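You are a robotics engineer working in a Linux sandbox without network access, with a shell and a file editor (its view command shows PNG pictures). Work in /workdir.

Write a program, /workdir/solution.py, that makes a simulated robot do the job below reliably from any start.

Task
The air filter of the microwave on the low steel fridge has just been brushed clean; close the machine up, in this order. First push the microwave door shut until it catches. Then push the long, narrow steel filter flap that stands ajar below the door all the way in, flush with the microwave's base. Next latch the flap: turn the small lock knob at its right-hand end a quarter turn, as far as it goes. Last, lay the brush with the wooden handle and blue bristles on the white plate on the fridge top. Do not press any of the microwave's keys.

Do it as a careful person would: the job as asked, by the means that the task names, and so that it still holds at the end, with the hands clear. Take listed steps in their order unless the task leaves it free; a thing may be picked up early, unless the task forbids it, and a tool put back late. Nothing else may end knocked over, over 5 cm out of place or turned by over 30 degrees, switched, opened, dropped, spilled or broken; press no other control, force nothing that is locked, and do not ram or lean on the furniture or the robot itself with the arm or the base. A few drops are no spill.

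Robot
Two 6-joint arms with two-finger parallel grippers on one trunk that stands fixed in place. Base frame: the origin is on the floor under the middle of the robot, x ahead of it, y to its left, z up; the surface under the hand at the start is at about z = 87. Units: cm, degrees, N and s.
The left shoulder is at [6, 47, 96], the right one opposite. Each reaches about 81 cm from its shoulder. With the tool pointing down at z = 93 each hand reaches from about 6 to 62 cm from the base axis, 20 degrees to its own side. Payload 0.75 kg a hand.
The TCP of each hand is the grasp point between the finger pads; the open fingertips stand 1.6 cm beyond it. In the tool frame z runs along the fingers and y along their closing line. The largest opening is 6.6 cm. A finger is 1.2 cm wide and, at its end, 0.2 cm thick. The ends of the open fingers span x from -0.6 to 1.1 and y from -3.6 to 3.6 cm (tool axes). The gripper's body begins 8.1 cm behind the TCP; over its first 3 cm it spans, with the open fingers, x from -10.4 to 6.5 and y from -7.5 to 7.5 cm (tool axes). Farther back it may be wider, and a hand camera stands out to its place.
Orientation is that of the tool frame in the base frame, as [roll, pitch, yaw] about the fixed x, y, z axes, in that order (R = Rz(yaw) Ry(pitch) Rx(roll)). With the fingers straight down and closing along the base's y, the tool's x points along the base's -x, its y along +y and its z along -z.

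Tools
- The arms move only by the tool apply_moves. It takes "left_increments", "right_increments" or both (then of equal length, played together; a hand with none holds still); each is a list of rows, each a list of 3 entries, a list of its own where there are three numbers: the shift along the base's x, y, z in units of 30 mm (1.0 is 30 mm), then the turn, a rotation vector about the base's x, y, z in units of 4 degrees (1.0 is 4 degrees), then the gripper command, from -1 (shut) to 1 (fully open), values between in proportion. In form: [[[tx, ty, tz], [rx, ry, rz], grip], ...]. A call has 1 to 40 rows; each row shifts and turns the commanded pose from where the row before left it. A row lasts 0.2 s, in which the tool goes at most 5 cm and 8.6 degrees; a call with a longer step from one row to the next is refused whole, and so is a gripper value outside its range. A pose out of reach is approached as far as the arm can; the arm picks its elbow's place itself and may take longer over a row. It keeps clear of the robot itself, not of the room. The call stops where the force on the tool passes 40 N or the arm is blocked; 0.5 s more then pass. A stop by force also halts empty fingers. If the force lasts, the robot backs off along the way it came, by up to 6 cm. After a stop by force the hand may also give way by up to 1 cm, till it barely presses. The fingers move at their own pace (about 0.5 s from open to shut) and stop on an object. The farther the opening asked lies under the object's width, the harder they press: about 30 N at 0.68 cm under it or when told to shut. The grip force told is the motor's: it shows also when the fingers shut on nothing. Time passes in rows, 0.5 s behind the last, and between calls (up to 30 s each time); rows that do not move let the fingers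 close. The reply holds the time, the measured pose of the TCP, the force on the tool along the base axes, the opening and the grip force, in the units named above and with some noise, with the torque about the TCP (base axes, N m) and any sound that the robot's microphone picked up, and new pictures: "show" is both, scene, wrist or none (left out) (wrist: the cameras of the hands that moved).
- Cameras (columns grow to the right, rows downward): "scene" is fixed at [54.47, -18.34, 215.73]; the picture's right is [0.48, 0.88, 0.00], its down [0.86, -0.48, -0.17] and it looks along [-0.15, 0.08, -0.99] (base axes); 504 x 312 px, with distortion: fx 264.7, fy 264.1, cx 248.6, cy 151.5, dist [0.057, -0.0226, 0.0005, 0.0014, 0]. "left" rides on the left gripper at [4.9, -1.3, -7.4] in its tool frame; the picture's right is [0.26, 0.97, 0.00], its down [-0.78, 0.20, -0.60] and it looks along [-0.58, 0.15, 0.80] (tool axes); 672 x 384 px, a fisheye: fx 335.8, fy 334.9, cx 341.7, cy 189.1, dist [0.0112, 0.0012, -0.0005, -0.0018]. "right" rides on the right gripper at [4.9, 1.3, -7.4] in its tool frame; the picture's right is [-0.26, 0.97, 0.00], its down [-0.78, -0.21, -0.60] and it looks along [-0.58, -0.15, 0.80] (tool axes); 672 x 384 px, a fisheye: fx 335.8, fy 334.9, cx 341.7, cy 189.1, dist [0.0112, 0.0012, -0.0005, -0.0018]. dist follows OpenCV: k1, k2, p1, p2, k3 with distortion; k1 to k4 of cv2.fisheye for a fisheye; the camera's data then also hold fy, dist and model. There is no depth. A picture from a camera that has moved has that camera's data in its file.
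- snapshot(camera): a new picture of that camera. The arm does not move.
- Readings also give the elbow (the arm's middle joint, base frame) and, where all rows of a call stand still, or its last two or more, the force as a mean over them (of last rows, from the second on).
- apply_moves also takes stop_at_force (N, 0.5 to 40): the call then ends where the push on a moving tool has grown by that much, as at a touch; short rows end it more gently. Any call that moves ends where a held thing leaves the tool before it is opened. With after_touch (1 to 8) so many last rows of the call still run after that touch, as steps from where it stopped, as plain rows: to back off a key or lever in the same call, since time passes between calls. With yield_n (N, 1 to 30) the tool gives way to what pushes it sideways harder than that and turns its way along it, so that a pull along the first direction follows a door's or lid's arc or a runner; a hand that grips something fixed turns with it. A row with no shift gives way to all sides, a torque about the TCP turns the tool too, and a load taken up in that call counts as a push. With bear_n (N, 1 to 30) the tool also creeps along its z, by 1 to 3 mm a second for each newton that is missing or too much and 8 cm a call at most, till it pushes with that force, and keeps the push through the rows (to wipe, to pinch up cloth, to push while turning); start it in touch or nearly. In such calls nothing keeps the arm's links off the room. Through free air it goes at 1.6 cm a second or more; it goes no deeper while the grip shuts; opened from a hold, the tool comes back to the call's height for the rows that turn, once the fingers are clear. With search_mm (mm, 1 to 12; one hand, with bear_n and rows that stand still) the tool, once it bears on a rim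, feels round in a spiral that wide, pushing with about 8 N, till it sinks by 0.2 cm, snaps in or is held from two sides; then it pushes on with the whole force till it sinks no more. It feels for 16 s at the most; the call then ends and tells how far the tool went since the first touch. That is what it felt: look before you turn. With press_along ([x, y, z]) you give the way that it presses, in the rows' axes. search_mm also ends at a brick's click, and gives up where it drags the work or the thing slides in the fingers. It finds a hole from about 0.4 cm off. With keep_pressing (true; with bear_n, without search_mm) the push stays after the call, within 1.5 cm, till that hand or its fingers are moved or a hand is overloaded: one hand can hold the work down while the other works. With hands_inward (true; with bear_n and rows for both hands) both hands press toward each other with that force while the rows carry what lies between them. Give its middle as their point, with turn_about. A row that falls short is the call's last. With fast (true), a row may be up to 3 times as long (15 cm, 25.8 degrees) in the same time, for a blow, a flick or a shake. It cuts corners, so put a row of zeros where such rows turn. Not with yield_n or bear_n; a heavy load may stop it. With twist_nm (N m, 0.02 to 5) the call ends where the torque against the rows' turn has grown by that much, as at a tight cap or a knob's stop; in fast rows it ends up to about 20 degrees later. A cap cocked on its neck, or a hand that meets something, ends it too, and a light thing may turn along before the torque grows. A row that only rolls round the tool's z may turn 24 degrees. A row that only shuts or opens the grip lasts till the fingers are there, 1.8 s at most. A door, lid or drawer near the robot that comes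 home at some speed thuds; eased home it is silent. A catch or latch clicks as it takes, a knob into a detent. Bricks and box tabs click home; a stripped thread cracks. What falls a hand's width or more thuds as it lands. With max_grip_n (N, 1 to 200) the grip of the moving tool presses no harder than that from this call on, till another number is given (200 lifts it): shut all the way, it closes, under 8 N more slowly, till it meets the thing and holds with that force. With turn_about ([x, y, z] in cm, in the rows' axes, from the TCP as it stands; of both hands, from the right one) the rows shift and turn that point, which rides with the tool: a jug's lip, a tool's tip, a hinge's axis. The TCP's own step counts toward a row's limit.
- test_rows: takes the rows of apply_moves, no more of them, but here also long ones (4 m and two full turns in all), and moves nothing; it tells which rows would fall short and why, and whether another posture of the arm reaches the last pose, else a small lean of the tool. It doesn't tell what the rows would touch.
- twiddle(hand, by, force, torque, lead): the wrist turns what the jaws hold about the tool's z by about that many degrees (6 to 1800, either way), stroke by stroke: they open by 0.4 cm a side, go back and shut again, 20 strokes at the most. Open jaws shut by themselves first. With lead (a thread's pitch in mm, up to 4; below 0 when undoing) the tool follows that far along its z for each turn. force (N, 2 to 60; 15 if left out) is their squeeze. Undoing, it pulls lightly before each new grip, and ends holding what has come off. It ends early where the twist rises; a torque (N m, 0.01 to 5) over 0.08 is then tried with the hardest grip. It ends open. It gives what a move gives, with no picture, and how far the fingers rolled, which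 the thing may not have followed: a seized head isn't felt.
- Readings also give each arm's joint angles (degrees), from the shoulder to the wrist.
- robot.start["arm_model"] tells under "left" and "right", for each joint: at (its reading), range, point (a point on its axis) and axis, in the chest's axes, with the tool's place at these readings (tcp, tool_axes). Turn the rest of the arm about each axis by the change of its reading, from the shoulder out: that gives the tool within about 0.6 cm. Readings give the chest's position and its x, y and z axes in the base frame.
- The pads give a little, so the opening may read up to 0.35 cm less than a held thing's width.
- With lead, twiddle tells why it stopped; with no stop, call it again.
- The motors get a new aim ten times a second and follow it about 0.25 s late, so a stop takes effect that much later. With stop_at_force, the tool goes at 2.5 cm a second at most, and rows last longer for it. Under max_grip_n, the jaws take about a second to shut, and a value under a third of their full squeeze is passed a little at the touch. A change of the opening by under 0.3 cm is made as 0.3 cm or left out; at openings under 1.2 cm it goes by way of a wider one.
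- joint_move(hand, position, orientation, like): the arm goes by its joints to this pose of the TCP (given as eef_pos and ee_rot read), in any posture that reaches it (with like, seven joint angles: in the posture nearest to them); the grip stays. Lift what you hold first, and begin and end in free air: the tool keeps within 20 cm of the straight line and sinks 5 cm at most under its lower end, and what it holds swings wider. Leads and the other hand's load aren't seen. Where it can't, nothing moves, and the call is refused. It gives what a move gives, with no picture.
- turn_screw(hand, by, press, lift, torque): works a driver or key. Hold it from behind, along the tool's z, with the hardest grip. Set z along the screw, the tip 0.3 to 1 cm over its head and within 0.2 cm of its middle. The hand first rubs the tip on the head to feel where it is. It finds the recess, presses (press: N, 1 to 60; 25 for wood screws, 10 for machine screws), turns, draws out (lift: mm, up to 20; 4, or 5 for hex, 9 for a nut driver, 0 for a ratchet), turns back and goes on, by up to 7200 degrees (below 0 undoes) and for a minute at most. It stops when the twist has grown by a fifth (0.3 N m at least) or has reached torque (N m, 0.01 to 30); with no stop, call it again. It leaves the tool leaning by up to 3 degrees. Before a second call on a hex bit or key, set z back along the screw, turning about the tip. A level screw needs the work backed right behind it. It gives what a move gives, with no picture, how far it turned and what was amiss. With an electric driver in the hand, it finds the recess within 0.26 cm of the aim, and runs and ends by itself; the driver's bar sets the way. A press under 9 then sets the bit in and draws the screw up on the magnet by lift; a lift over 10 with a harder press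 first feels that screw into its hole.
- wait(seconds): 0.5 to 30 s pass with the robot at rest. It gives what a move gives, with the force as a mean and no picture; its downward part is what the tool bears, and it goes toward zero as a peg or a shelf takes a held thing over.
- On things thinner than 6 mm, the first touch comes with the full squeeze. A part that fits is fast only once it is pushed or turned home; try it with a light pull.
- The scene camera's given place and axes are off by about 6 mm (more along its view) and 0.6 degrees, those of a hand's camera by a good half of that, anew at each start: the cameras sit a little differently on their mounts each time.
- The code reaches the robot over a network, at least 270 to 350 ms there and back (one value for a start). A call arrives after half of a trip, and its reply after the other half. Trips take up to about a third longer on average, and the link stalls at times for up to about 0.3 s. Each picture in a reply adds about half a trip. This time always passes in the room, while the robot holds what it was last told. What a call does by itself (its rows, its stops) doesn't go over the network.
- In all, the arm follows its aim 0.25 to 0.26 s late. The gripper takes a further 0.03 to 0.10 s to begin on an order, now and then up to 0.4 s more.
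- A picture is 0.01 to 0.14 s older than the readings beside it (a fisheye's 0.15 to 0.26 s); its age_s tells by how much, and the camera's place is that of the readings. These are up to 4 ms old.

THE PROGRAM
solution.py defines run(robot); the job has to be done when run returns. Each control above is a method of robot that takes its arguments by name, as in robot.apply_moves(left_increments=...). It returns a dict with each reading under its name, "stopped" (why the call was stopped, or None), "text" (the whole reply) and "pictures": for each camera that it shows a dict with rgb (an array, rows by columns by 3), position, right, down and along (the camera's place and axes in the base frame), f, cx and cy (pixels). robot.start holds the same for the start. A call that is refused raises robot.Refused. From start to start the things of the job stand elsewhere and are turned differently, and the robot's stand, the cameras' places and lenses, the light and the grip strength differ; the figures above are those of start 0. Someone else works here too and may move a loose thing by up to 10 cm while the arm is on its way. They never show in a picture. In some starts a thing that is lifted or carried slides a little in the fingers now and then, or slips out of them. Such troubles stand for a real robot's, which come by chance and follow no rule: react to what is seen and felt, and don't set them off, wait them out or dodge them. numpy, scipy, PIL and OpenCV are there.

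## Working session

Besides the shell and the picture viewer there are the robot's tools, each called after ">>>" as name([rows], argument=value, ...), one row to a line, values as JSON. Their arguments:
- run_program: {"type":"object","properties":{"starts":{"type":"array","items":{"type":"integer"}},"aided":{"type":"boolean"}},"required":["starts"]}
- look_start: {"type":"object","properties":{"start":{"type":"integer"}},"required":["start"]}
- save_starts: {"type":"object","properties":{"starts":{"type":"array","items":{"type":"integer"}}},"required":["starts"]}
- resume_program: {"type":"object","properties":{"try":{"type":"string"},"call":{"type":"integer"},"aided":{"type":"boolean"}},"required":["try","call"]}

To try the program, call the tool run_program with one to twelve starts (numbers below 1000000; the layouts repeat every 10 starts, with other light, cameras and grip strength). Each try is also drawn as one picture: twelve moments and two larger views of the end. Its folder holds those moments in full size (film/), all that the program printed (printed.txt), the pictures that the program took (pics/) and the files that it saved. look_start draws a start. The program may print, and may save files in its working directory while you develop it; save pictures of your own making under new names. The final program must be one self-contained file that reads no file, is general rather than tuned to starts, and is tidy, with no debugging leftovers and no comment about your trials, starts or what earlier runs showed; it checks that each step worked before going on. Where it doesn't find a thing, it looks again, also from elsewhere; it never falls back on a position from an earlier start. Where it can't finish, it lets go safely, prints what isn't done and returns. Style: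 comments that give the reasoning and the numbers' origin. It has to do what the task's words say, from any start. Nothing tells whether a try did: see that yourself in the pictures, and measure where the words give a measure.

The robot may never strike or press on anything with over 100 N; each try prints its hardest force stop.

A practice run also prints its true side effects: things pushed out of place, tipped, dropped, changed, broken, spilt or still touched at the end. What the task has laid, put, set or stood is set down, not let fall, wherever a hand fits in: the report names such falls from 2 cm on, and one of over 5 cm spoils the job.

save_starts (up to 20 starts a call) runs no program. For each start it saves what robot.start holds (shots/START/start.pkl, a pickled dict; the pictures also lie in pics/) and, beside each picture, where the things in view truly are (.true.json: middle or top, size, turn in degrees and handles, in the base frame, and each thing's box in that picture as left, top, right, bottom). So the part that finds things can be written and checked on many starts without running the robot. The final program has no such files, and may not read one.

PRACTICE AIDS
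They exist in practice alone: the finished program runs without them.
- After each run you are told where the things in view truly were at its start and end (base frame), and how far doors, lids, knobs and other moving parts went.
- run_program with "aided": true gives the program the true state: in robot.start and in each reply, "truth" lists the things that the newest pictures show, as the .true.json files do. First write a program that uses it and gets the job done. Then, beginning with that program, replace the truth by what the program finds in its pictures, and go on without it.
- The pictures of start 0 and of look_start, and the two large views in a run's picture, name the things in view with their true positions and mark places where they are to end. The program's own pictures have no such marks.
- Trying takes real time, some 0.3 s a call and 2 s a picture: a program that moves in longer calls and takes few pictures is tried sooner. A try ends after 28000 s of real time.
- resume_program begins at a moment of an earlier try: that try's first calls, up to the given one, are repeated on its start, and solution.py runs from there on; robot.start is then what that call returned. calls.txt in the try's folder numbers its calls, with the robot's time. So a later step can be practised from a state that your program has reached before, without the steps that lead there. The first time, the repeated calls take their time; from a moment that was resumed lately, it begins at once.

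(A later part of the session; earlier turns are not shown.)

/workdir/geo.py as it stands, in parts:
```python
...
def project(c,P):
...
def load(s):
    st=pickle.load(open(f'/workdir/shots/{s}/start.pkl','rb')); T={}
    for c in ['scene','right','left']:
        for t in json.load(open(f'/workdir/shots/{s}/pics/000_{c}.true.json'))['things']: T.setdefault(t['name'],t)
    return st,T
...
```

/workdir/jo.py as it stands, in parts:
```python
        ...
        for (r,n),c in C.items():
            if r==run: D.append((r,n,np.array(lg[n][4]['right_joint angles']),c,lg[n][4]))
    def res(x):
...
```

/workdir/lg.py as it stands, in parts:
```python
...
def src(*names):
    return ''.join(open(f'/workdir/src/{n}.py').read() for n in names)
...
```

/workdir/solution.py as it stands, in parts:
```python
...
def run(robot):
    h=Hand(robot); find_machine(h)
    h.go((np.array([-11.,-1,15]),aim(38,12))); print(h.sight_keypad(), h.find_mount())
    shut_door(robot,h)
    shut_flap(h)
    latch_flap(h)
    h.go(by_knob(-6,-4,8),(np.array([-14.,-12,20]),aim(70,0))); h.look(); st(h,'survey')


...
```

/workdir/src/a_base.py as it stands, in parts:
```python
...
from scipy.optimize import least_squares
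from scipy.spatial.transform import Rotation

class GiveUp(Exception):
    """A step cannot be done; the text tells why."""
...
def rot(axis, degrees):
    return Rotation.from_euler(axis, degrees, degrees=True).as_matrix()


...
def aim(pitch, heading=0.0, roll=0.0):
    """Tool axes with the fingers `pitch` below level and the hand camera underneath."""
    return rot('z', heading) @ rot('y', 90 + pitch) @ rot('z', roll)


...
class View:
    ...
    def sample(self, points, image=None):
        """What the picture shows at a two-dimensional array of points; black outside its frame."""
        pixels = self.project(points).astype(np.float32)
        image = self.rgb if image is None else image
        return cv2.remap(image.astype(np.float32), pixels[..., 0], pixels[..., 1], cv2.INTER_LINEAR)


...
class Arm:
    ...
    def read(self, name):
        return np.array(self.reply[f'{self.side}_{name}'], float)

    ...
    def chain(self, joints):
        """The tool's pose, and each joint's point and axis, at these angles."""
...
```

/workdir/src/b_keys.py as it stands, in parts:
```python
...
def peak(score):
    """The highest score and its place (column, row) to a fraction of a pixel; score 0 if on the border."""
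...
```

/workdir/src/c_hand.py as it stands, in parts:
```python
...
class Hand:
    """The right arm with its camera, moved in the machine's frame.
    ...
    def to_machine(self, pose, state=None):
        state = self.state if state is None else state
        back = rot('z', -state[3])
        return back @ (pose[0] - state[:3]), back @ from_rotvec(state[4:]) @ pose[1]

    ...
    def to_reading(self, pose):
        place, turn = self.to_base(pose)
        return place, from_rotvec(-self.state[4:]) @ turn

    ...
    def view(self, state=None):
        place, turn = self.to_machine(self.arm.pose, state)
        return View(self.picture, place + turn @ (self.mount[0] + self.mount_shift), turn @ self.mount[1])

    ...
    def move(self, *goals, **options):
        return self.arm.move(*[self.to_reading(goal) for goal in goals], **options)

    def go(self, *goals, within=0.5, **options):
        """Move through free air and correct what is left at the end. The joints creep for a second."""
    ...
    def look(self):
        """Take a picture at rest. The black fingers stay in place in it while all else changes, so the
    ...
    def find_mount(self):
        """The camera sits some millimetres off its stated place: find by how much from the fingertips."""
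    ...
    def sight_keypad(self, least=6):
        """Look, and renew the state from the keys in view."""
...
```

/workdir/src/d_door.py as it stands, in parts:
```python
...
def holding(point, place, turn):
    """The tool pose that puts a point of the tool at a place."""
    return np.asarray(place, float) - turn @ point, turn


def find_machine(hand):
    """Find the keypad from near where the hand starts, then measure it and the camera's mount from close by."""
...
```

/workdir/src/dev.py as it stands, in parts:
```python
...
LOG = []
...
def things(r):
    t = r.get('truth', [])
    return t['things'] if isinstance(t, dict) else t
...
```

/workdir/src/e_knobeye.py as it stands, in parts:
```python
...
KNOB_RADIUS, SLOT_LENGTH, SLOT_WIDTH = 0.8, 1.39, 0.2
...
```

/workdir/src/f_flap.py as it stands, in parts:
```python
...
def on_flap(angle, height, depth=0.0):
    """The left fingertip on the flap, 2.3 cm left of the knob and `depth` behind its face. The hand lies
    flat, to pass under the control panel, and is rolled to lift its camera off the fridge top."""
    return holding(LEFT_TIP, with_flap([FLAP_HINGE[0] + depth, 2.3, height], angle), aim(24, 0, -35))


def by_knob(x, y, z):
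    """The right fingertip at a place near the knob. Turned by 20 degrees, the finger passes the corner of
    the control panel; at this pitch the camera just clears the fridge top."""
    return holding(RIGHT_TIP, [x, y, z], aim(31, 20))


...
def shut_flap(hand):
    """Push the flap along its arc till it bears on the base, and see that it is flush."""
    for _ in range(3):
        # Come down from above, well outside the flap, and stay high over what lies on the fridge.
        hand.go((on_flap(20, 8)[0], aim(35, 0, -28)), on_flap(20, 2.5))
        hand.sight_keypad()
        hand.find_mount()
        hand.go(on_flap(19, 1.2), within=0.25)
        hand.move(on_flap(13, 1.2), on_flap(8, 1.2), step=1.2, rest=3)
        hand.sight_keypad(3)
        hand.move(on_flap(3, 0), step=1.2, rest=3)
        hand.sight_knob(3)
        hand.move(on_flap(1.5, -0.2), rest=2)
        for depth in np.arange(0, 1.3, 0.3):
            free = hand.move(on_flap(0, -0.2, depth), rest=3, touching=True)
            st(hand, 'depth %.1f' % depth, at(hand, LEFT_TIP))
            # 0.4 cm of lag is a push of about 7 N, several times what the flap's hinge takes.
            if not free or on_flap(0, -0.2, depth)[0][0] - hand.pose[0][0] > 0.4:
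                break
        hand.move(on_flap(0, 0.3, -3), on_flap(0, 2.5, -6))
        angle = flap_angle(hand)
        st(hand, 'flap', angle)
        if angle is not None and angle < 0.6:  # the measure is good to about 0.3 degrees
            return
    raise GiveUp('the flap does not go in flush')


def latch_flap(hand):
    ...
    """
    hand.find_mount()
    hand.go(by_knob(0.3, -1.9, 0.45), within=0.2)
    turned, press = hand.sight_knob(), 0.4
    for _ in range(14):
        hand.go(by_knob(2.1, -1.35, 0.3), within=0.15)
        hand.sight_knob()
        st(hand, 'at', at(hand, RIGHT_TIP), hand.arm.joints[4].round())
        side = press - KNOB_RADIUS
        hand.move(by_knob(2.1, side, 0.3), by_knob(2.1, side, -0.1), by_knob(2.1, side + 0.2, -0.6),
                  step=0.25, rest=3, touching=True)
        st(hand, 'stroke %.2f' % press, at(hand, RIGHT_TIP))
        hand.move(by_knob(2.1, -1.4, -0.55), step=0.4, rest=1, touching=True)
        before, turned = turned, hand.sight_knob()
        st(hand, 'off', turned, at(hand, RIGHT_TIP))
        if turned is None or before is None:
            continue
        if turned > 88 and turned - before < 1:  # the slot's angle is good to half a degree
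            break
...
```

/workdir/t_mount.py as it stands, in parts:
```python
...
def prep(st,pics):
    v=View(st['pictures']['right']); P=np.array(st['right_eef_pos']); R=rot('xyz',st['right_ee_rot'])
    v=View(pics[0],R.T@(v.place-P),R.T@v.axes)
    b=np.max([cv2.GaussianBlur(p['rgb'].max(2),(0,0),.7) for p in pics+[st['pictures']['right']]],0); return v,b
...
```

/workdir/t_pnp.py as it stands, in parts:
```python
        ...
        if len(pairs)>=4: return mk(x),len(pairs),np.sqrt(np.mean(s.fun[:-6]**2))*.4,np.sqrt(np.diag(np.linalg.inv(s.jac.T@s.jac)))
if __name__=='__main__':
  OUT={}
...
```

View /workdir/pics/a.png

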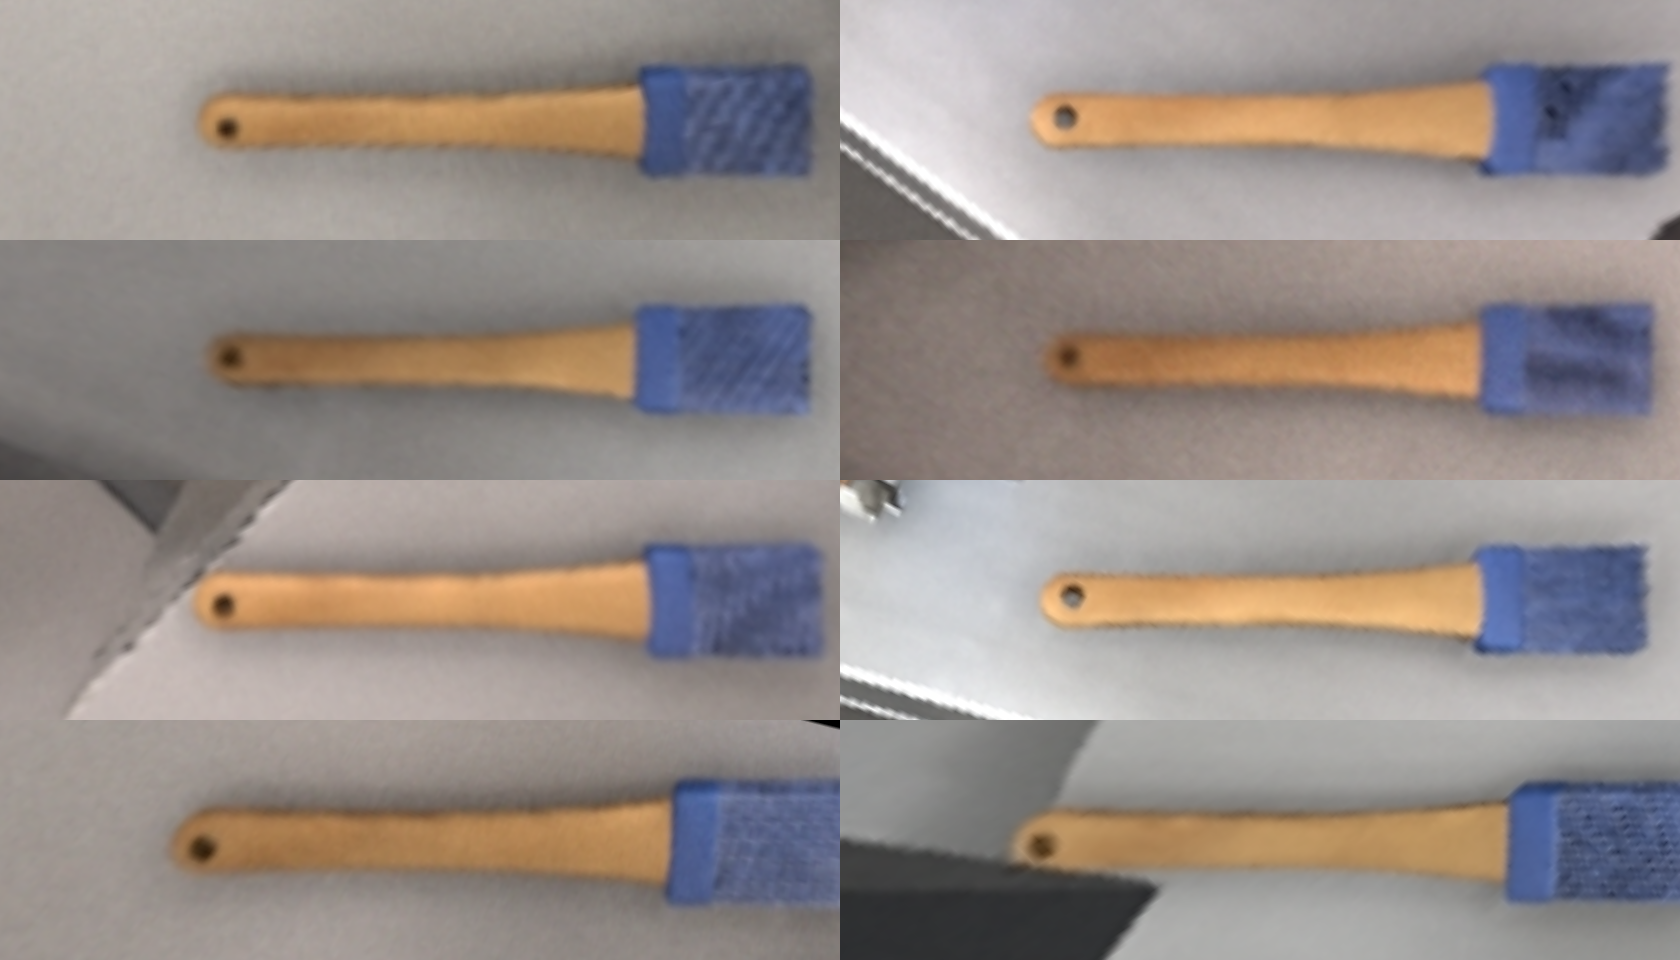

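```bash
cd /workdir/src; cat > g_things.py <<'E'


# ---------------------------------------------------------------- seeing the brush and the plate

TABLE = -1.68  # the fridge top, in the machine's frame
BRUSH_END, BRUSH_NECK = 10.3, 4.6  # from its middle toward the bristles
BRUSH_LEVEL = 0.75  # the height of its outline over what it lies on
PLATE_RADIUS, RIM_HEIGHT = 9.9, 2.0


def level_grid(corner, size, z, scale):
    """Points of a level rectangle, `scale` to the cm: columns along x, rows along y."""
    v, u = np.mgrid[:int(size[1] * scale), :int(size[0] * scale)] / scale
    return np.stack([corner[0] + u, corner[1] + v, z + 0 * u], -1)


def fridge_top(z, scale):
    """The fridge top in front of the microwave and to its right, with a margin of some centimetres."""
    return level_grid((-32, -48), (92, 72), z, scale)


def unhidden(view, points):
    """1 for points that the view shows, 0 for those outside its frame or behind the black arm."""
    value = cv2.GaussianBlur(view.rgb.max(2), (0, 0), 0.7)
    lit = cv2.erode((value > 0.45 * np.percentile(value, 75)).astype(np.uint8), np.ones((3, 3)), borderValue=0)
    return (view.sample(points, lit) > 0.9) * ((points - view.place) @ view.axes[:, 2] > 0).astype(np.float32)


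def warmth(view):
    """Red against blue: about 0.33 on the wood, -0.22 on the bristles and 0 on steel and china."""
    red, _, blue = np.moveaxis(cv2.GaussianBlur(view.rgb.astype(np.float32), (0, 0), 0.7) + 1, -1, 0)
    warm = (red - blue) / (red + blue)
    return np.clip(warm - np.median(warm[red > np.median(red)]), -0.25, 0.35)


def brush_drawing(along, across, soft):
    """The brush's warmth, with edges `soft` cm wide: the handle widens from 1.75 to 2.45 cm, the head is 3.6."""
    inside = lambda depth: 0.5 + 0.5 * np.tanh(depth / soft)
    half_width = 0.875 + 0.35 * np.clip(along / BRUSH_NECK, 0, 1) ** 1.5
    handle = inside(half_width - np.hypot(across, np.minimum(along + BRUSH_END - 0.875, 0)))
    head = inside(1.8 - abs(across)) * inside(BRUSH_END - along)
    return 0.33 * handle * inside(BRUSH_NECK - along) - 0.22 * head * inside(along - BRUSH_NECK)


def find_brush(view):
    """The brush's pose (middle of its outline; axes with x toward the bristles), or None."""
    warm, scale, found = warmth(view), 2, []
    v, u = np.mgrid[-13 * scale:13 * scale + 1, -13 * scale:13 * scale + 1] / scale
    for z in TABLE + BRUSH_LEVEL + np.array([-1.5, 0, 1.5, 3]):
        grid = fridge_top(z, scale)
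        known = unhidden(view, grid)
        flat = view.sample(grid, warm) * known
        for yaw in range(0, 360, 6):
            along, across, _ = np.moveaxis(np.stack([u, v, 0 * u], -1) @ rot('z', yaw), -1, 0)
            drawing, window = brush_drawing(along, across, 0.35), (abs(along) < 12.3) & (abs(across) < 3.5)
            match, seen, there = (cv2.matchTemplate(a, b.astype(np.float32), cv2.TM_CCORR)
                                  for a, b in ((flat, drawing), (known, drawing ** 2), (flat ** 2, window)))
            # The sum of squares that the brush explains, less what is left unexplained around it.
            score, place = peak(3 * match - 1.5 * seen - 0.5 * there)
            found.append((score, grid[0, 0] + np.r_[place / scale + 13, 0], yaw))
    score, middle, yaw = max(found, key=lambda f: f[0])
    # Refine in height and slope too: the brush's known size tells its distance.
    across, along = np.mgrid[-3:3:0.1, -12:12:0.2]
    pose = lambda x: (x[:3], rot('z', x[3]) @ rot('y', x[4]))
    points = lambda x: x[:3] + np.stack([along, across, 0 * along], -1) @ pose(x)[1].T
    x = start = np.r_[middle, yaw, 0]
    for soft in (0.4, 0.15):
        known = unhidden(view, points(x)) > 0
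        drawing = brush_drawing(along, across, soft)[known]
        seen = lambda x: map_coordinates(warm, view.project(points(x)[known]).T[::-1], order=1, mode='nearest')
        x = least_squares(lambda x: np.r_[seen(x) - drawing, (x - start) * [0, 0, 0.15, 0, 0.05]], x,
                          x_scale=[1, 1, 1, 6, 6], loss='soft_l1', f_scale=0.1, max_nfev=30).x if known.any() else x
    share = (drawing ** 2).sum() / (brush_drawing(along, across, soft) ** 2).sum()
    DBG.append((score, share, np.corrcoef(seen(x), drawing)[0, 1], x))
    return pose(x) if share > 0.3 and np.corrcoef(seen(x), drawing)[0, 1] > 0.8 else None


def find_plate(view):
    """The middle of the plate's rim, or None: a circle of its size that is brighter inside than outside."""
    scale, found = 4, []
    grey = np.log(cv2.GaussianBlur(view.rgb.astype(np.float32).mean(2), (0, 0), 0.7) + 10)
    reach = int((PLATE_RADIUS + 1) * scale)
    v, u = np.mgrid[-reach:reach + 1, -reach:reach + 1] / scale
    radius = np.hypot(u, v) + 1e-9
    for z in TABLE + RIM_HEIGHT + np.arange(-4, 4.1, 1):
        grid = fridge_top(z, scale)
        known = cv2.erode(unhidden(view, grid), np.ones((3, 3)))
        down, right = np.gradient(cv2.GaussianBlur(view.sample(grid, grey), (0, 0), 1.0))
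        weight = known / (np.hypot(down, right) + 0.012)  # faint edges count nearly as much as strong ones
        ring = np.exp(-((radius - PLATE_RADIUS) / 0.3) ** 2)
        score, place = peak(sum(cv2.matchTemplate((slope * weight).astype(np.float32), (-ring * c / radius / ring.sum())
                                                  .astype(np.float32), cv2.TM_CCORR) for slope, c in ((right, u), (down, v))))
        found.append((score, grid[0, 0] + np.r_[(place + reach) / scale, 0]))
    score, middle = max(found, key=lambda f: f[0])
    DBG.append((score, middle))
    return middle if score > 0.25 else None
DBG = []
E
cd ..; cat > t_things.py <<'E'
from geo import load
from lg import *
import time
G={}; exec(src('a_base','b_keys','e_knobeye','c_hand','g_things'),G)
View=G['View']
for s in range(20):
    st,T=load(s); b=T['pastry brush']; p=T['side plate']; pv=T['air filter flap']['pivot']; O=np.array([pv[0]-2.6,pv[1]-51.3,88.68])
    out=f'{s:2d}'
    for cam in ('scene','right'):
        pic=st['pictures'][cam]; v=View(pic,np.array(pic['position'])-O); t=time.time()
        B=G['find_brush'](v); d=G['DBG'][-1]; t1=time.time()-t; P=G['find_plate'](v); e=G['DBG'][-1]
        out+=f" | {cam} {B is not None} sc {d[0]:.1f} sh {d[1]:.2f} cc {d[2]:.2f} err {(d[3][:3]+O-[*b['centre'][:2],87.75]).round(1)} {(d[3][3]-b['yaw']+180)%360-180:.1f} {d[3][4]:.1f} plate {e[0]:.2f} {(e[1]+O-[*p['centre'][:2],89]).round(1)}"
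    print(out,'%.1f %.1f'%(t1,time.time()-t-t1))
E
python3 t_things.py
```

```text
 0 | scene True sc 4.2 sh 0.88 cc 0.94 err [-0.7 -1.  -2. ] -0.3 -0.1 plate 0.64 [-0.1 -0.8 -4. ] | right True sc 13.0 sh 0.99 cc 0.99 err [-2.3  0.6 -0.4] 1.5 -0.3 plate 0.82 [ 0.3  0.8 -4. ] 1.4 0.5
 1 | scene True sc 5.6 sh 0.96 cc 0.94 err [ 1.  -0.6 -0. ] 0.3 -0.1 plate 0.77 [ 1.1 -0.6  1. ] | right True sc 13.2 sh 0.98 cc 0.98 err [ 0.8  1.4 -0.2] 0.6 -1.8 plate 0.84 [0.5 1.6 1. ] 1.4 0.5
 2 | scene True sc 5.7 sh 1.00 cc 0.94 err [-0.3  0.4 -1.6] 0.2 0.1 plate 0.57 [-0.3  0.2 -2. ] | right True sc 13.0 sh 0.98 cc 0.99 err [-1.2  0.8 -0.8] 1.3 -0.7 plate 0.81 [-0.4  0.5 -3. ] 1.3 0.3
 3 | scene True sc 4.0 sh 1.00 cc 0.95 err [-0.4  1.2 -2. ] 0.3 -0.0 plate 0.64 [-0.1  1.5  1. ] | right True sc 12.6 sh 1.00 cc 0.99 err [-1.4 -0.1 -0.8] -1.0 -0.1 plate 0.83 [-1. -1. -2.] 1.3 0.5
 4 | scene True sc 4.7 sh 0.77 cc 0.93 err [-0.4 -1.7 -1.4] -0.1 -0.1 plate 0.64 [-0.  -1.4  0. ] | right True sc 13.3 sh 0.99 cc 0.97 err [2.7 0.  0.1] 6.5 0.6 plate 0.73 [0.  2.6 4. ] 1.3 0.5
 5 | scene True sc 8.3 sh 0.96 cc 0.97 err [ 1.7  0.4 -0. ] 0.7 0.0 plate 0.78 [ 1.8  0.8 -1. ] | right True sc 14.1 sh 1.00 cc 0.97 err [ 2.6 -0.2 -0.4] 0.6 3.5 plate 0.81 [-0.2  1.9  3. ] 1.3 0.5
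 6 | scene True sc 5.7 sh 1.00 cc 0.95 err [-1.7 -0.7 -1.6] -0.7 -0.1 plate 0.71 [-1.2 -0.5 -1. ] | right True sc 12.0 sh 0.99 cc 0.98 err [ 0.6 -0.2 -0.1] 1.5 -0.9 plate 0.87 [0.2 0.7 1. ] 1.3 0.5
 7 | scene True sc 5.1 sh 0.87 cc 0.95 err [ 0.5  0.8 -0. ] -0.4 -0.1 plate 0.62 [ 0.4  1.  -1. ] | right True sc 13.2 sh 0.91 cc 0.96 err [ 0.4 -0.7 -1.1] -2.6 -0.7 plate 0.83 [-1.1 -0.7  2. ] 1.1 0.5
 8 | scene True sc 3.2 sh 0.98 cc 0.93 err [-0.8 -0.9 -1.7] 0.3 0.1 plate 0.68 [-0.6 -1.1 -1. ] | right True sc 12.8 sh 0.99 cc 0.99 err [-0.9  1.2 -0.9] 1.5 -0.3 plate 0.87 [-0.3  1.6 -2. ] 1.4 0.5
 9 | scene True sc 1.7 sh 1.00 cc 0.93 err [-1.   1.3 -1.6] 0.2 -0.1 plate 0.64 [-0.7  1.  -2. ] | right True sc 11.6 sh 1.00 cc 0.99 err [ 1.4 -0.9 -0.3] 1.8 -1.4 plate 0.85 [ 0.7 -0.2  2. ] 1.3 0.5
10 | scene True sc 7.3 sh 0.98 cc 0.96 err [ 0.6 -0.3 -1.6] 0.3 0.1 plate 0.75 [ 1.2  0.3 -2. ] | right True sc 12.4 sh 1.00 cc 0.99 err [-2.2  0.9 -0.4] 1.4 -0.2 plate 0.82 [-0.6  1.4 -3. ] 1.2 0.5
11 | scene True sc 10.8 sh 1.00 cc 0.97 err [-0.9  0.4 -1.5] 0.8 -0.0 plate 0.61 [-0.6  0.7  0. ] | right True sc 13.3 sh 0.95 cc 0.98 err [ 0.9  1.1 -0.3] 1.0 -1.3 plate 0.85 [0.4 1.4 1. ] 1.3 0.5
12 | scene True sc 3.7 sh 1.00 cc 0.95 err [-1.2  0.3 -1.6] 1.1 0.1 plate 0.62 [-0.7  0.6  1. ] | right True sc 13.3 sh 0.99 cc 0.99 err [-1.4  0.8 -0.8] 1.6 -0.2 plate 0.82 [-0.1  0.6 -3. ] 1.2 0.5
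13 | scene True sc 5.6 sh 1.00 cc 0.95 err [ 1.5  0.7 -1.6] 0.1 -0.2 plate 0.76 [1.5 1.  1. ] | right True sc 12.7 sh 0.99 cc 0.99 err [-1.2  0.  -1.3] -0.9 -0.4 plate 0.83 [-0.7 -0.9 -3. ] 1.1 0.5
14 | scene True sc 4.0 sh 1.00 cc 0.95 err [ 0.8 -0.8 -1.8] -0.1 0.0 plate 0.57 [ 0.9 -0.7 -2. ] | right True sc 12.9 sh 1.00 cc 0.96 err [ 3.2 -0.5  0.3] 6.6 0.7 plate 0.70 [1.1 2.1 4. ] 1.3 0.5
15 | scene True sc 6.6 sh 0.86 cc 0.97 err [0.4 0.4 1.5] 0.2 -0.0 plate 0.76 [ 0.5  0.2 -2. ] | right True sc 13.2 sh 1.00 cc 0.96 err [ 2.7 -0.3 -0.5] 0.4 3.0 plate 0.85 [-0.5  1.6  3. ] 1.3 0.5
16 | scene True sc 7.7 sh 1.00 cc 0.96 err [ 0.3 -1.1 -1.5] -0.0 0.1 plate 0.81 [ 0.9 -0.4  0. ] | right True sc 13.3 sh 0.99 cc 0.97 err [ 0.9 -0.8 -0.1] 2.3 -0.8 plate 0.86 [-0.5  0.7  2. ] 0.9 0.4
17 | scene True sc 9.1 sh 1.00 cc 0.97 err [-0.8 -0.1 -1.5] 0.3 -0.1 plate 0.84 [-0.6  0.2 -2. ] | right True sc 12.7 sh 0.92 cc 0.97 err [ 0.8 -0.5 -1.1] -3.0 -0.8 plate 0.85 [-0.2 -1.   1. ] 0.8 0.3
18 | scene True sc 9.0 sh 1.00 cc 0.97 err [-0.7  0.2  0. ] 0.2 0.0 plate 0.81 [-0.7  0.1  0. ] | right True sc 12.6 sh 1.00 cc 0.99 err [-1.5  0.9 -0.6] 1.5 -0.8 plate 0.85 [-1.4  1.4 -1. ] 1.4 0.5
19 | scene False sc 0.0 sh 0.00 cc 0.23 err [ -1.1 -26.3  -1.6] 72.8 0.1 plate 0.62 [-0.7  0.5 -3. ] | right True sc 12.6 sh 0.99 cc 0.99 err [ 0.5 -0.9 -0.1] 1.5 -1.4 plate 0.85 [ 0.  -0.4  2. ] 1.4 0.5
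```

```bash
cd /workdir/src; python3 - <<'E'
s=open('g_things.py').read()
s=s.replace('''            # The sum of squares that the brush explains, less what is left unexplained around it.
            score, place = peak(3 * match - 1.5 * seen - 0.5 * there)
''','''            # The sum of squares that the brush explains, less half of what is left unexplained around it.
            # From afar its colours blur to as little as half their strength.
            strength = np.clip(match / (seen + 1e-3), 0.5, 1)
            score, place = peak(1.5 * strength * (2 * match - strength * seen) - 0.5 * there)
''')
open('g_things.py','w').write(s)
s=open('f_flap.py').read()
s=s.replace('''        side = press - KNOB_RADIUS
        hand.move(by_knob(2.1, side, 0.3), by_knob(2.1, side, -0.1), by_knob(2.1, side + 0.2, -0.6),
''','''        # Pressed sideways, the arm gives about its waist, which would shift the tip onto the flap's face.
        x, y = 2.1 - 0.6 * press, press - KNOB_RADIUS
        hand.move(by_knob(x, y, 0.3), by_knob(x, y, -0.1), by_knob(x, y + 0.2, -0.6),
''')
s=s.replace("hand.move(on_flap(1.5, -0.2), rest=2)","hand.move(on_flap(1.5, -0.2), step=0.5, rest=2)")
s=s.replace("free = hand.move(on_flap(0, -0.2, depth), rest=3, touching=True)","free = hand.move(on_flap(0, -0.2, depth), step=0.25, rest=3, touching=True)")
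open('f_flap.py','w').write(s)
E
cat > h_brush.py <<'E'


# ---------------------------------------------------------------- laying the brush on the plate

LOW_TIP = np.array([0.86, 0, 1.6])  # midway between the fingers' lowest corners, in the tool frame
# The outermost points of the gripper: fingers, rail, camera and the box on its top.
GRIPPER = np.array([(x, side * y, z) for side in (-1, 1) for x, y, z in (
    (0, 3.6, 1.6), (0, 5.5, -3.5), (0, 7.5, -7.5), (0, 7.5, -10.5), (6.5, 3.4, -8.1), (-10.4, 2.1, -8.1), (-10.4, 2.1, -13))])
CARRY = 4.0  # the brush rides this high: 2 cm over the rim, and no long fall if it slips


def microwave_distance(points):
    """The least distance of the points from the microwave, whose door handle stands out by 5 cm."""
    x, y, z = np.transpose(points)
    return min(np.linalg.norm(np.maximum([front - x, side - y, z - 36], 0), axis=0).min() for front, side in ((-0.5, -1.6), (-5.5, 8)))


def way_is_free(hand, goals):
    """Whether the arm can go through the poses with its gripper and forearm clear of the microwave."""
    route = hand.arm.route([hand.to_reading(goal) for goal in goals])
    for joints in route[1:] if route else []:
        pose, points, _ = hand.arm.chain(joints)
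        place, turn = hand.to_machine(pose)
        forearm = [hand.to_machine((point, turn))[0] for point in np.linspace(points[2], points[4], 6)]
        if microwave_distance(place + GRIPPER @ turn.T) < 2 or microwave_distance(forearm) < 7:
            return False
    return route is not None


def heading_of(direction):
    return np.degrees(np.arctan2(direction[1], direction[0]))


def raised(pose, height):
    return pose[0] + [0, 0, height], pose[1]


def backed(pose, distance):
    return pose[0] - distance * pose[1][:, 2], pose[1]


def grasp(brush, way, pitch, short):
    """The fingers astride the handle, down to its underside, `short` cm before its middle. They point along
    it, toward its head if `way` is 1, so that it stays level wherever they turn about the vertical."""
    ahead = way * brush[1][:, 0]
    return holding(LOW_TIP, brush[0] - short * ahead - [0, 0, BRUSH_LEVEL], aim(pitch, heading_of(ahead)))


def on_rim(plate, heading, pitch, short):
    """The same hold with the brush lying across the plate's rim."""
    return holding(LOW_TIP, plate - rot('z', heading) @ [short, 0, 0], aim(pitch, heading))


def outward(hand, place):
    """The heading from the shoulder to a place, in which the arm reaches farthest."""
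    return heading_of(place - hand.to_machine((hand.arm.points[1], np.eye(3)))[0])


def plan_grasp(hand, brush, plate):
    """A hold with which the arm can both take the brush and lay it down: (way, pitch, short)."""
    off = lambda way: abs((heading_of(way * brush[1][:, 0]) - outward(hand, brush[0]) + 180) % 360 - 180)
    for short in (0, 3.5):
        for pitch in (60, 50, 70, 44, 80):  # flatter reaches farther; under 44 the camera would touch the brush
            for way in sorted((1, -1), key=off):
                hold = grasp(brush, way, pitch, short)
                for turn in (0, -20, 20):
                    down = on_rim(plate, outward(hand, plate) + turn, pitch, short)
                    if way_is_free(hand, [backed(hold, 12), hold, raised(hold, CARRY), raised(down, CARRY - RIM_HEIGHT),
                                          raised(down, -RIM_HEIGHT), backed(down, 10)]):
                        return way, pitch, short, turn
    raise GiveUp('the arm cannot take the brush from where it lies to the plate')


def scene_view(hand):
    picture = hand.arm.robot.snapshot(camera='scene')['pictures']['scene']
    camera, back = View(picture), rot('z', -hand.state[3])
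    return View(picture, back @ (camera.place - hand.state[:3]), back @ camera.axes)


def survey(hand):
    hand.go((np.array([-18., -11, 26]), aim(88)), opening=6.6, within=2)
    hand.look()
    return find_brush(hand.view()), find_plate(hand.view())


def lower(hand, pose, heights, lag):
    for height in heights:
        free = hand.move(raised(pose, height), step=0.3, rest=3, touching=True)
        st(hand, 'h %.1f lag %.2f' % (height, hand.pose[0][2] - raised(pose, height)[0][2]), hand.pose[0] - pose[0])
        if not free or hand.pose[0][2] - raised(pose, height)[0][2] > lag:
            return True
    return False


def lay_brush(hand):
    tr = lambda name: (np.array(T(hand.arm.reply, name)['centre']) - O).round(1) if T(hand.arm.reply, name) else None
    brush, plate = survey(hand)
    O = np.array(T(hand.arm.robot.start, 'air filter flap')['pivot']) - [2.6, 51.3, -1.68]
    st(hand, 'survey', brush[0], plate, tr('pastry brush'), tr('side plate'), hand.state)
    way, pitch, short, turn = plan_grasp(hand, brush, plate)
    print(way, pitch, short, turn)
    for distance in (12, 5):
        hand.go(backed(grasp(brush, way, pitch, short), distance))
        hand.look()
        brush = find_brush(hand.view())
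        st(hand, 'near', DBG[-1][3], np.round(DBG[-1][:3], 2), tr('pastry brush'))
    hold = grasp(brush, way, pitch, short)
    hand.go(raised(hold, 1.3), within=0.3)
    lower(hand, hold, np.arange(0.6, -1.3, -0.3), 0.5)
    hand.look()
    hold = raised(hand.pose, 0.05)
    hand.move(hold, touching=True, rest=1)
    hand.move(opening=0, rest=5, touching=True)
    hand.look()
    st(hand, 'shut', hand.pose[0] - hold[0], hand.arm.read('finger_force'))
    hand.move(raised(hold, CARRY), step=1.0, rest=3)
    hand.look()
    st(hand, 'lifted', hand.pose[0] - hold[0], tr('pastry brush'))
    down = on_rim(plate, outward(hand, plate) + turn, pitch, short)
    for back in (14, 7, 0):
        goal = raised(down, CARRY - RIM_HEIGHT)
        hand.go((goal[0] - rot('z', outward(hand, plate) + turn) @ [back, 0, 0], goal[1]), step=2.0)
        hand.look()
        st(hand, 'carry', find_plate(hand.view()), DBG[-1][0].round(2), tr('pastry brush'), tr('side plate'))
        print(find_plate(scene_view(hand)), DBG[-1][0].round(2), find_brush(scene_view(hand)) and DBG[-1][3])
    lower(hand, down, np.arange(1.2, -2.5, -0.4), 0.35)
    hand.look()
    st(hand, 'down', tr('pastry brush'))
    hand.move(raised(hand.pose, 0.0), touching=True, rest=1)
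    hand.move(opening=4.5, rest=4, touching=True)
    hand.go(backed(hand.pose, 10), opening=4.5)
    hand.move(opening=6.6, rest=3)
    hand.look()
    st(hand, 'off', find_brush(hand.view()) and DBG[-1][3], find_plate(hand.view()), tr('pastry brush'), tr('side plate'))
    brush, plate = survey(hand)
    st(hand, 'survey', brush and DBG[-2][3], plate)
E
cat > x6.py <<'E'


def run(robot):
    h=Hand(robot); find_machine(h)
    h.go((np.array([-11.,-1,15]),aim(38,12))); print(h.sight_keypad(), h.find_mount())
    lay_brush(h)
E
cat > resume.py <<'E'


def st(h,t,*more):
    r=h.arm.reply
    print(len(LOG)-1,t,*more,'F',np.round(r['right_force']).astype(int),r['right_grip_width'],r.get('heard',''),r['stopped'] or '',*[t['now'] for t in things(r) if 'now' in t and t['name'][-4:] in('flap','knob') and SHOW[0]])
    LOG[-1][3]['dev']=dict(state=h.state.copy(),shift=h.mount_shift.copy(),tag=t,cov=h.cov.copy())
SHOW=[True]
def at(h,p): return h.pose[0]+h.pose[1]@p
def resumed(robot,path,i):
    lg=pickle.load(open(f'/workdir/runs/{path}/log.pkl','rb')); now=robot.start; robot.start=lg[0][3]; LOG[0]=lg[0]
    h=Hand(robot); h.arm.reply=now; d=[e[3]['dev'] for e in lg[:i+1] if 'dev' in e[3]][-1]
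    h.state=d['state']; h.mount_shift=d['shift']; h.cov=d['cov']; h.fixed_at=h.arm.pose; return h
E
sed -i 's/^    h=Hand(robot); find_machine(h)$/    SHOW[0]=False; h=Hand(robot); find_machine(h)/' x6.py
cat a_base.py b_keys.py e_knobeye.py c_hand.py d_door.py f_flap.py g_things.py h_brush.py resume.py x6.py dev.py > ../solution.py; cd ..
cat > t_plan.py <<'E'
from geo import load
from lg import *
import time
G={}; exec(src('a_base','b_keys','e_knobeye','c_hand','d_door','f_flap','g_things','h_brush'),G)
class R: pass
def hand_for(s):
    st,T=load(s); r=R(); r.start=st; h=G['Hand'](r); pv=T['air filter flap']['pivot']; O=np.array([pv[0]-2.6,pv[1]-51.3,88.68]); h.state=np.r_[O,0,0,0,0]
    return h,T,O
def put(h,pose):
    rt=h.arm.route([h.to_reading(pose)]); 
    if rt is None: return False
    q=rt[-1]; p,Rm=h.arm.chain(q)[0]; h.arm.reply=dict(h.arm.reply); h.arm.reply.update({'right_eef_pos':p,'right_ee_rot':G['Rotation'].from_matrix(Rm).as_euler('xyz',degrees=True),'right_joint angles':np.insert(q,2,0)}); return True
if __name__=='__main__':
  for s in range(10):
    h,T,O=hand_for(s); b=T['pastry brush']; p=T['side plate']
    ok=put(h,(np.array([-18.,-11,26]),G['aim'](88)))
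    brush=(np.r_[b['centre'][:2],87.75]-O,G['rot']('z',b['yaw'])); plate=np.r_[p['centre'][:2],89]-O; t=time.time()
    try: print(s,ok,h.arm.joints,brush[0],b['yaw'],plate,G['plan_grasp'](h,brush,plate),round(time.time()-t,1))
    except Exception as e: print(s,ok,e)
E
python3 t_plan.py; python3 t_things.py | cut -c1-90 | sed -n '9,10p;20p'
```

```text
0 True [ 52.28  -6.12  80.29  -1.6  104.63  51.81] [  0.7  -13.8   -0.93] 60.0 [ 23.2  -22.7    0.32] (1, 60, 0, 0) 0.0
1 True [ 46.02   0.39  72.76  -1.45 105.48  45.57] [ -7.   -14.1   -0.93] -55.0 [ 16.3  -17.4    0.32] (1, 60, 0, 0) 0.0
2 True [ 46.01   0.39  72.77  -1.46 105.47  45.56] [-1.2  -9.9  -0.93] -162.0 [ 24.5  -19.5    0.32] (-1, 50, 0, 0) 0.1
3 True [ 52.6   -6.09  80.29  -1.6  104.62  52.14] [ -3.5  -15.    -0.93] -150.0 [ 21.6  -15.1    0.32] (-1, 60, 0, 0) 0.0
4 True [ 45.78   0.38  72.82  -1.45 105.44  45.33] [ -5.2  -14.9   -0.93] 93.0 [ 17.8  -15.9    0.32] (1, 60, 0, 0) 0.0
5 True [ 40.68   8.16  62.79  -1.34 107.55  40.22] [ -0.3  -22.2   -0.93] 117.0 [ 22.5  -23.1    0.32] (-1, 50, 0, 0) 0.2
6 True [ 39.43  -6.27  80.41  -1.28 104.35  39.03] [ -8.8  -18.1   -0.93] 44.0 [ 16.5  -22.8    0.32] (1, 60, 0, 0) 0.0
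7 True [ 52.58  -6.09  80.24  -1.61 104.66  52.11] [  0.4  -19.8   -0.93] 74.0 [ 19.5  -16.7    0.32] (1, 60, 0, 0) 0.0
8 True [ 46.03   0.36  72.83  -1.46 105.44  45.58] [ -9.6  -15.    -0.93] -74.0 [ 15.3  -19.9    0.32] (-1, 60, 0, 0) 0.0
9 True [ 52.56  -6.07  80.27  -1.6  104.61  52.09] [-10.4   -6.9   -0.93] -66.0 [ 17.3  -23.     0.32] (-1, 60, 0, 0) 0.0
 8 | scene True sc 5.1 sh 0.98 cc 0.94 err [-0.9 -0.9 -1.9] 0.3 0.0 plate 0.68 [-0.6 -1.1 
 9 | scene True sc 4.4 sh 1.00 cc 0.93 err [-1.   1.3 -1.7] 0.2 0.0 plate 0.64 [-0.7  1.  
19 | scene True sc 2.1 sh 0.82 cc 0.91 err [-0.6  0.5  0. ] 0.5 -0.1 plate 0.62 [-0.7  0.5
```

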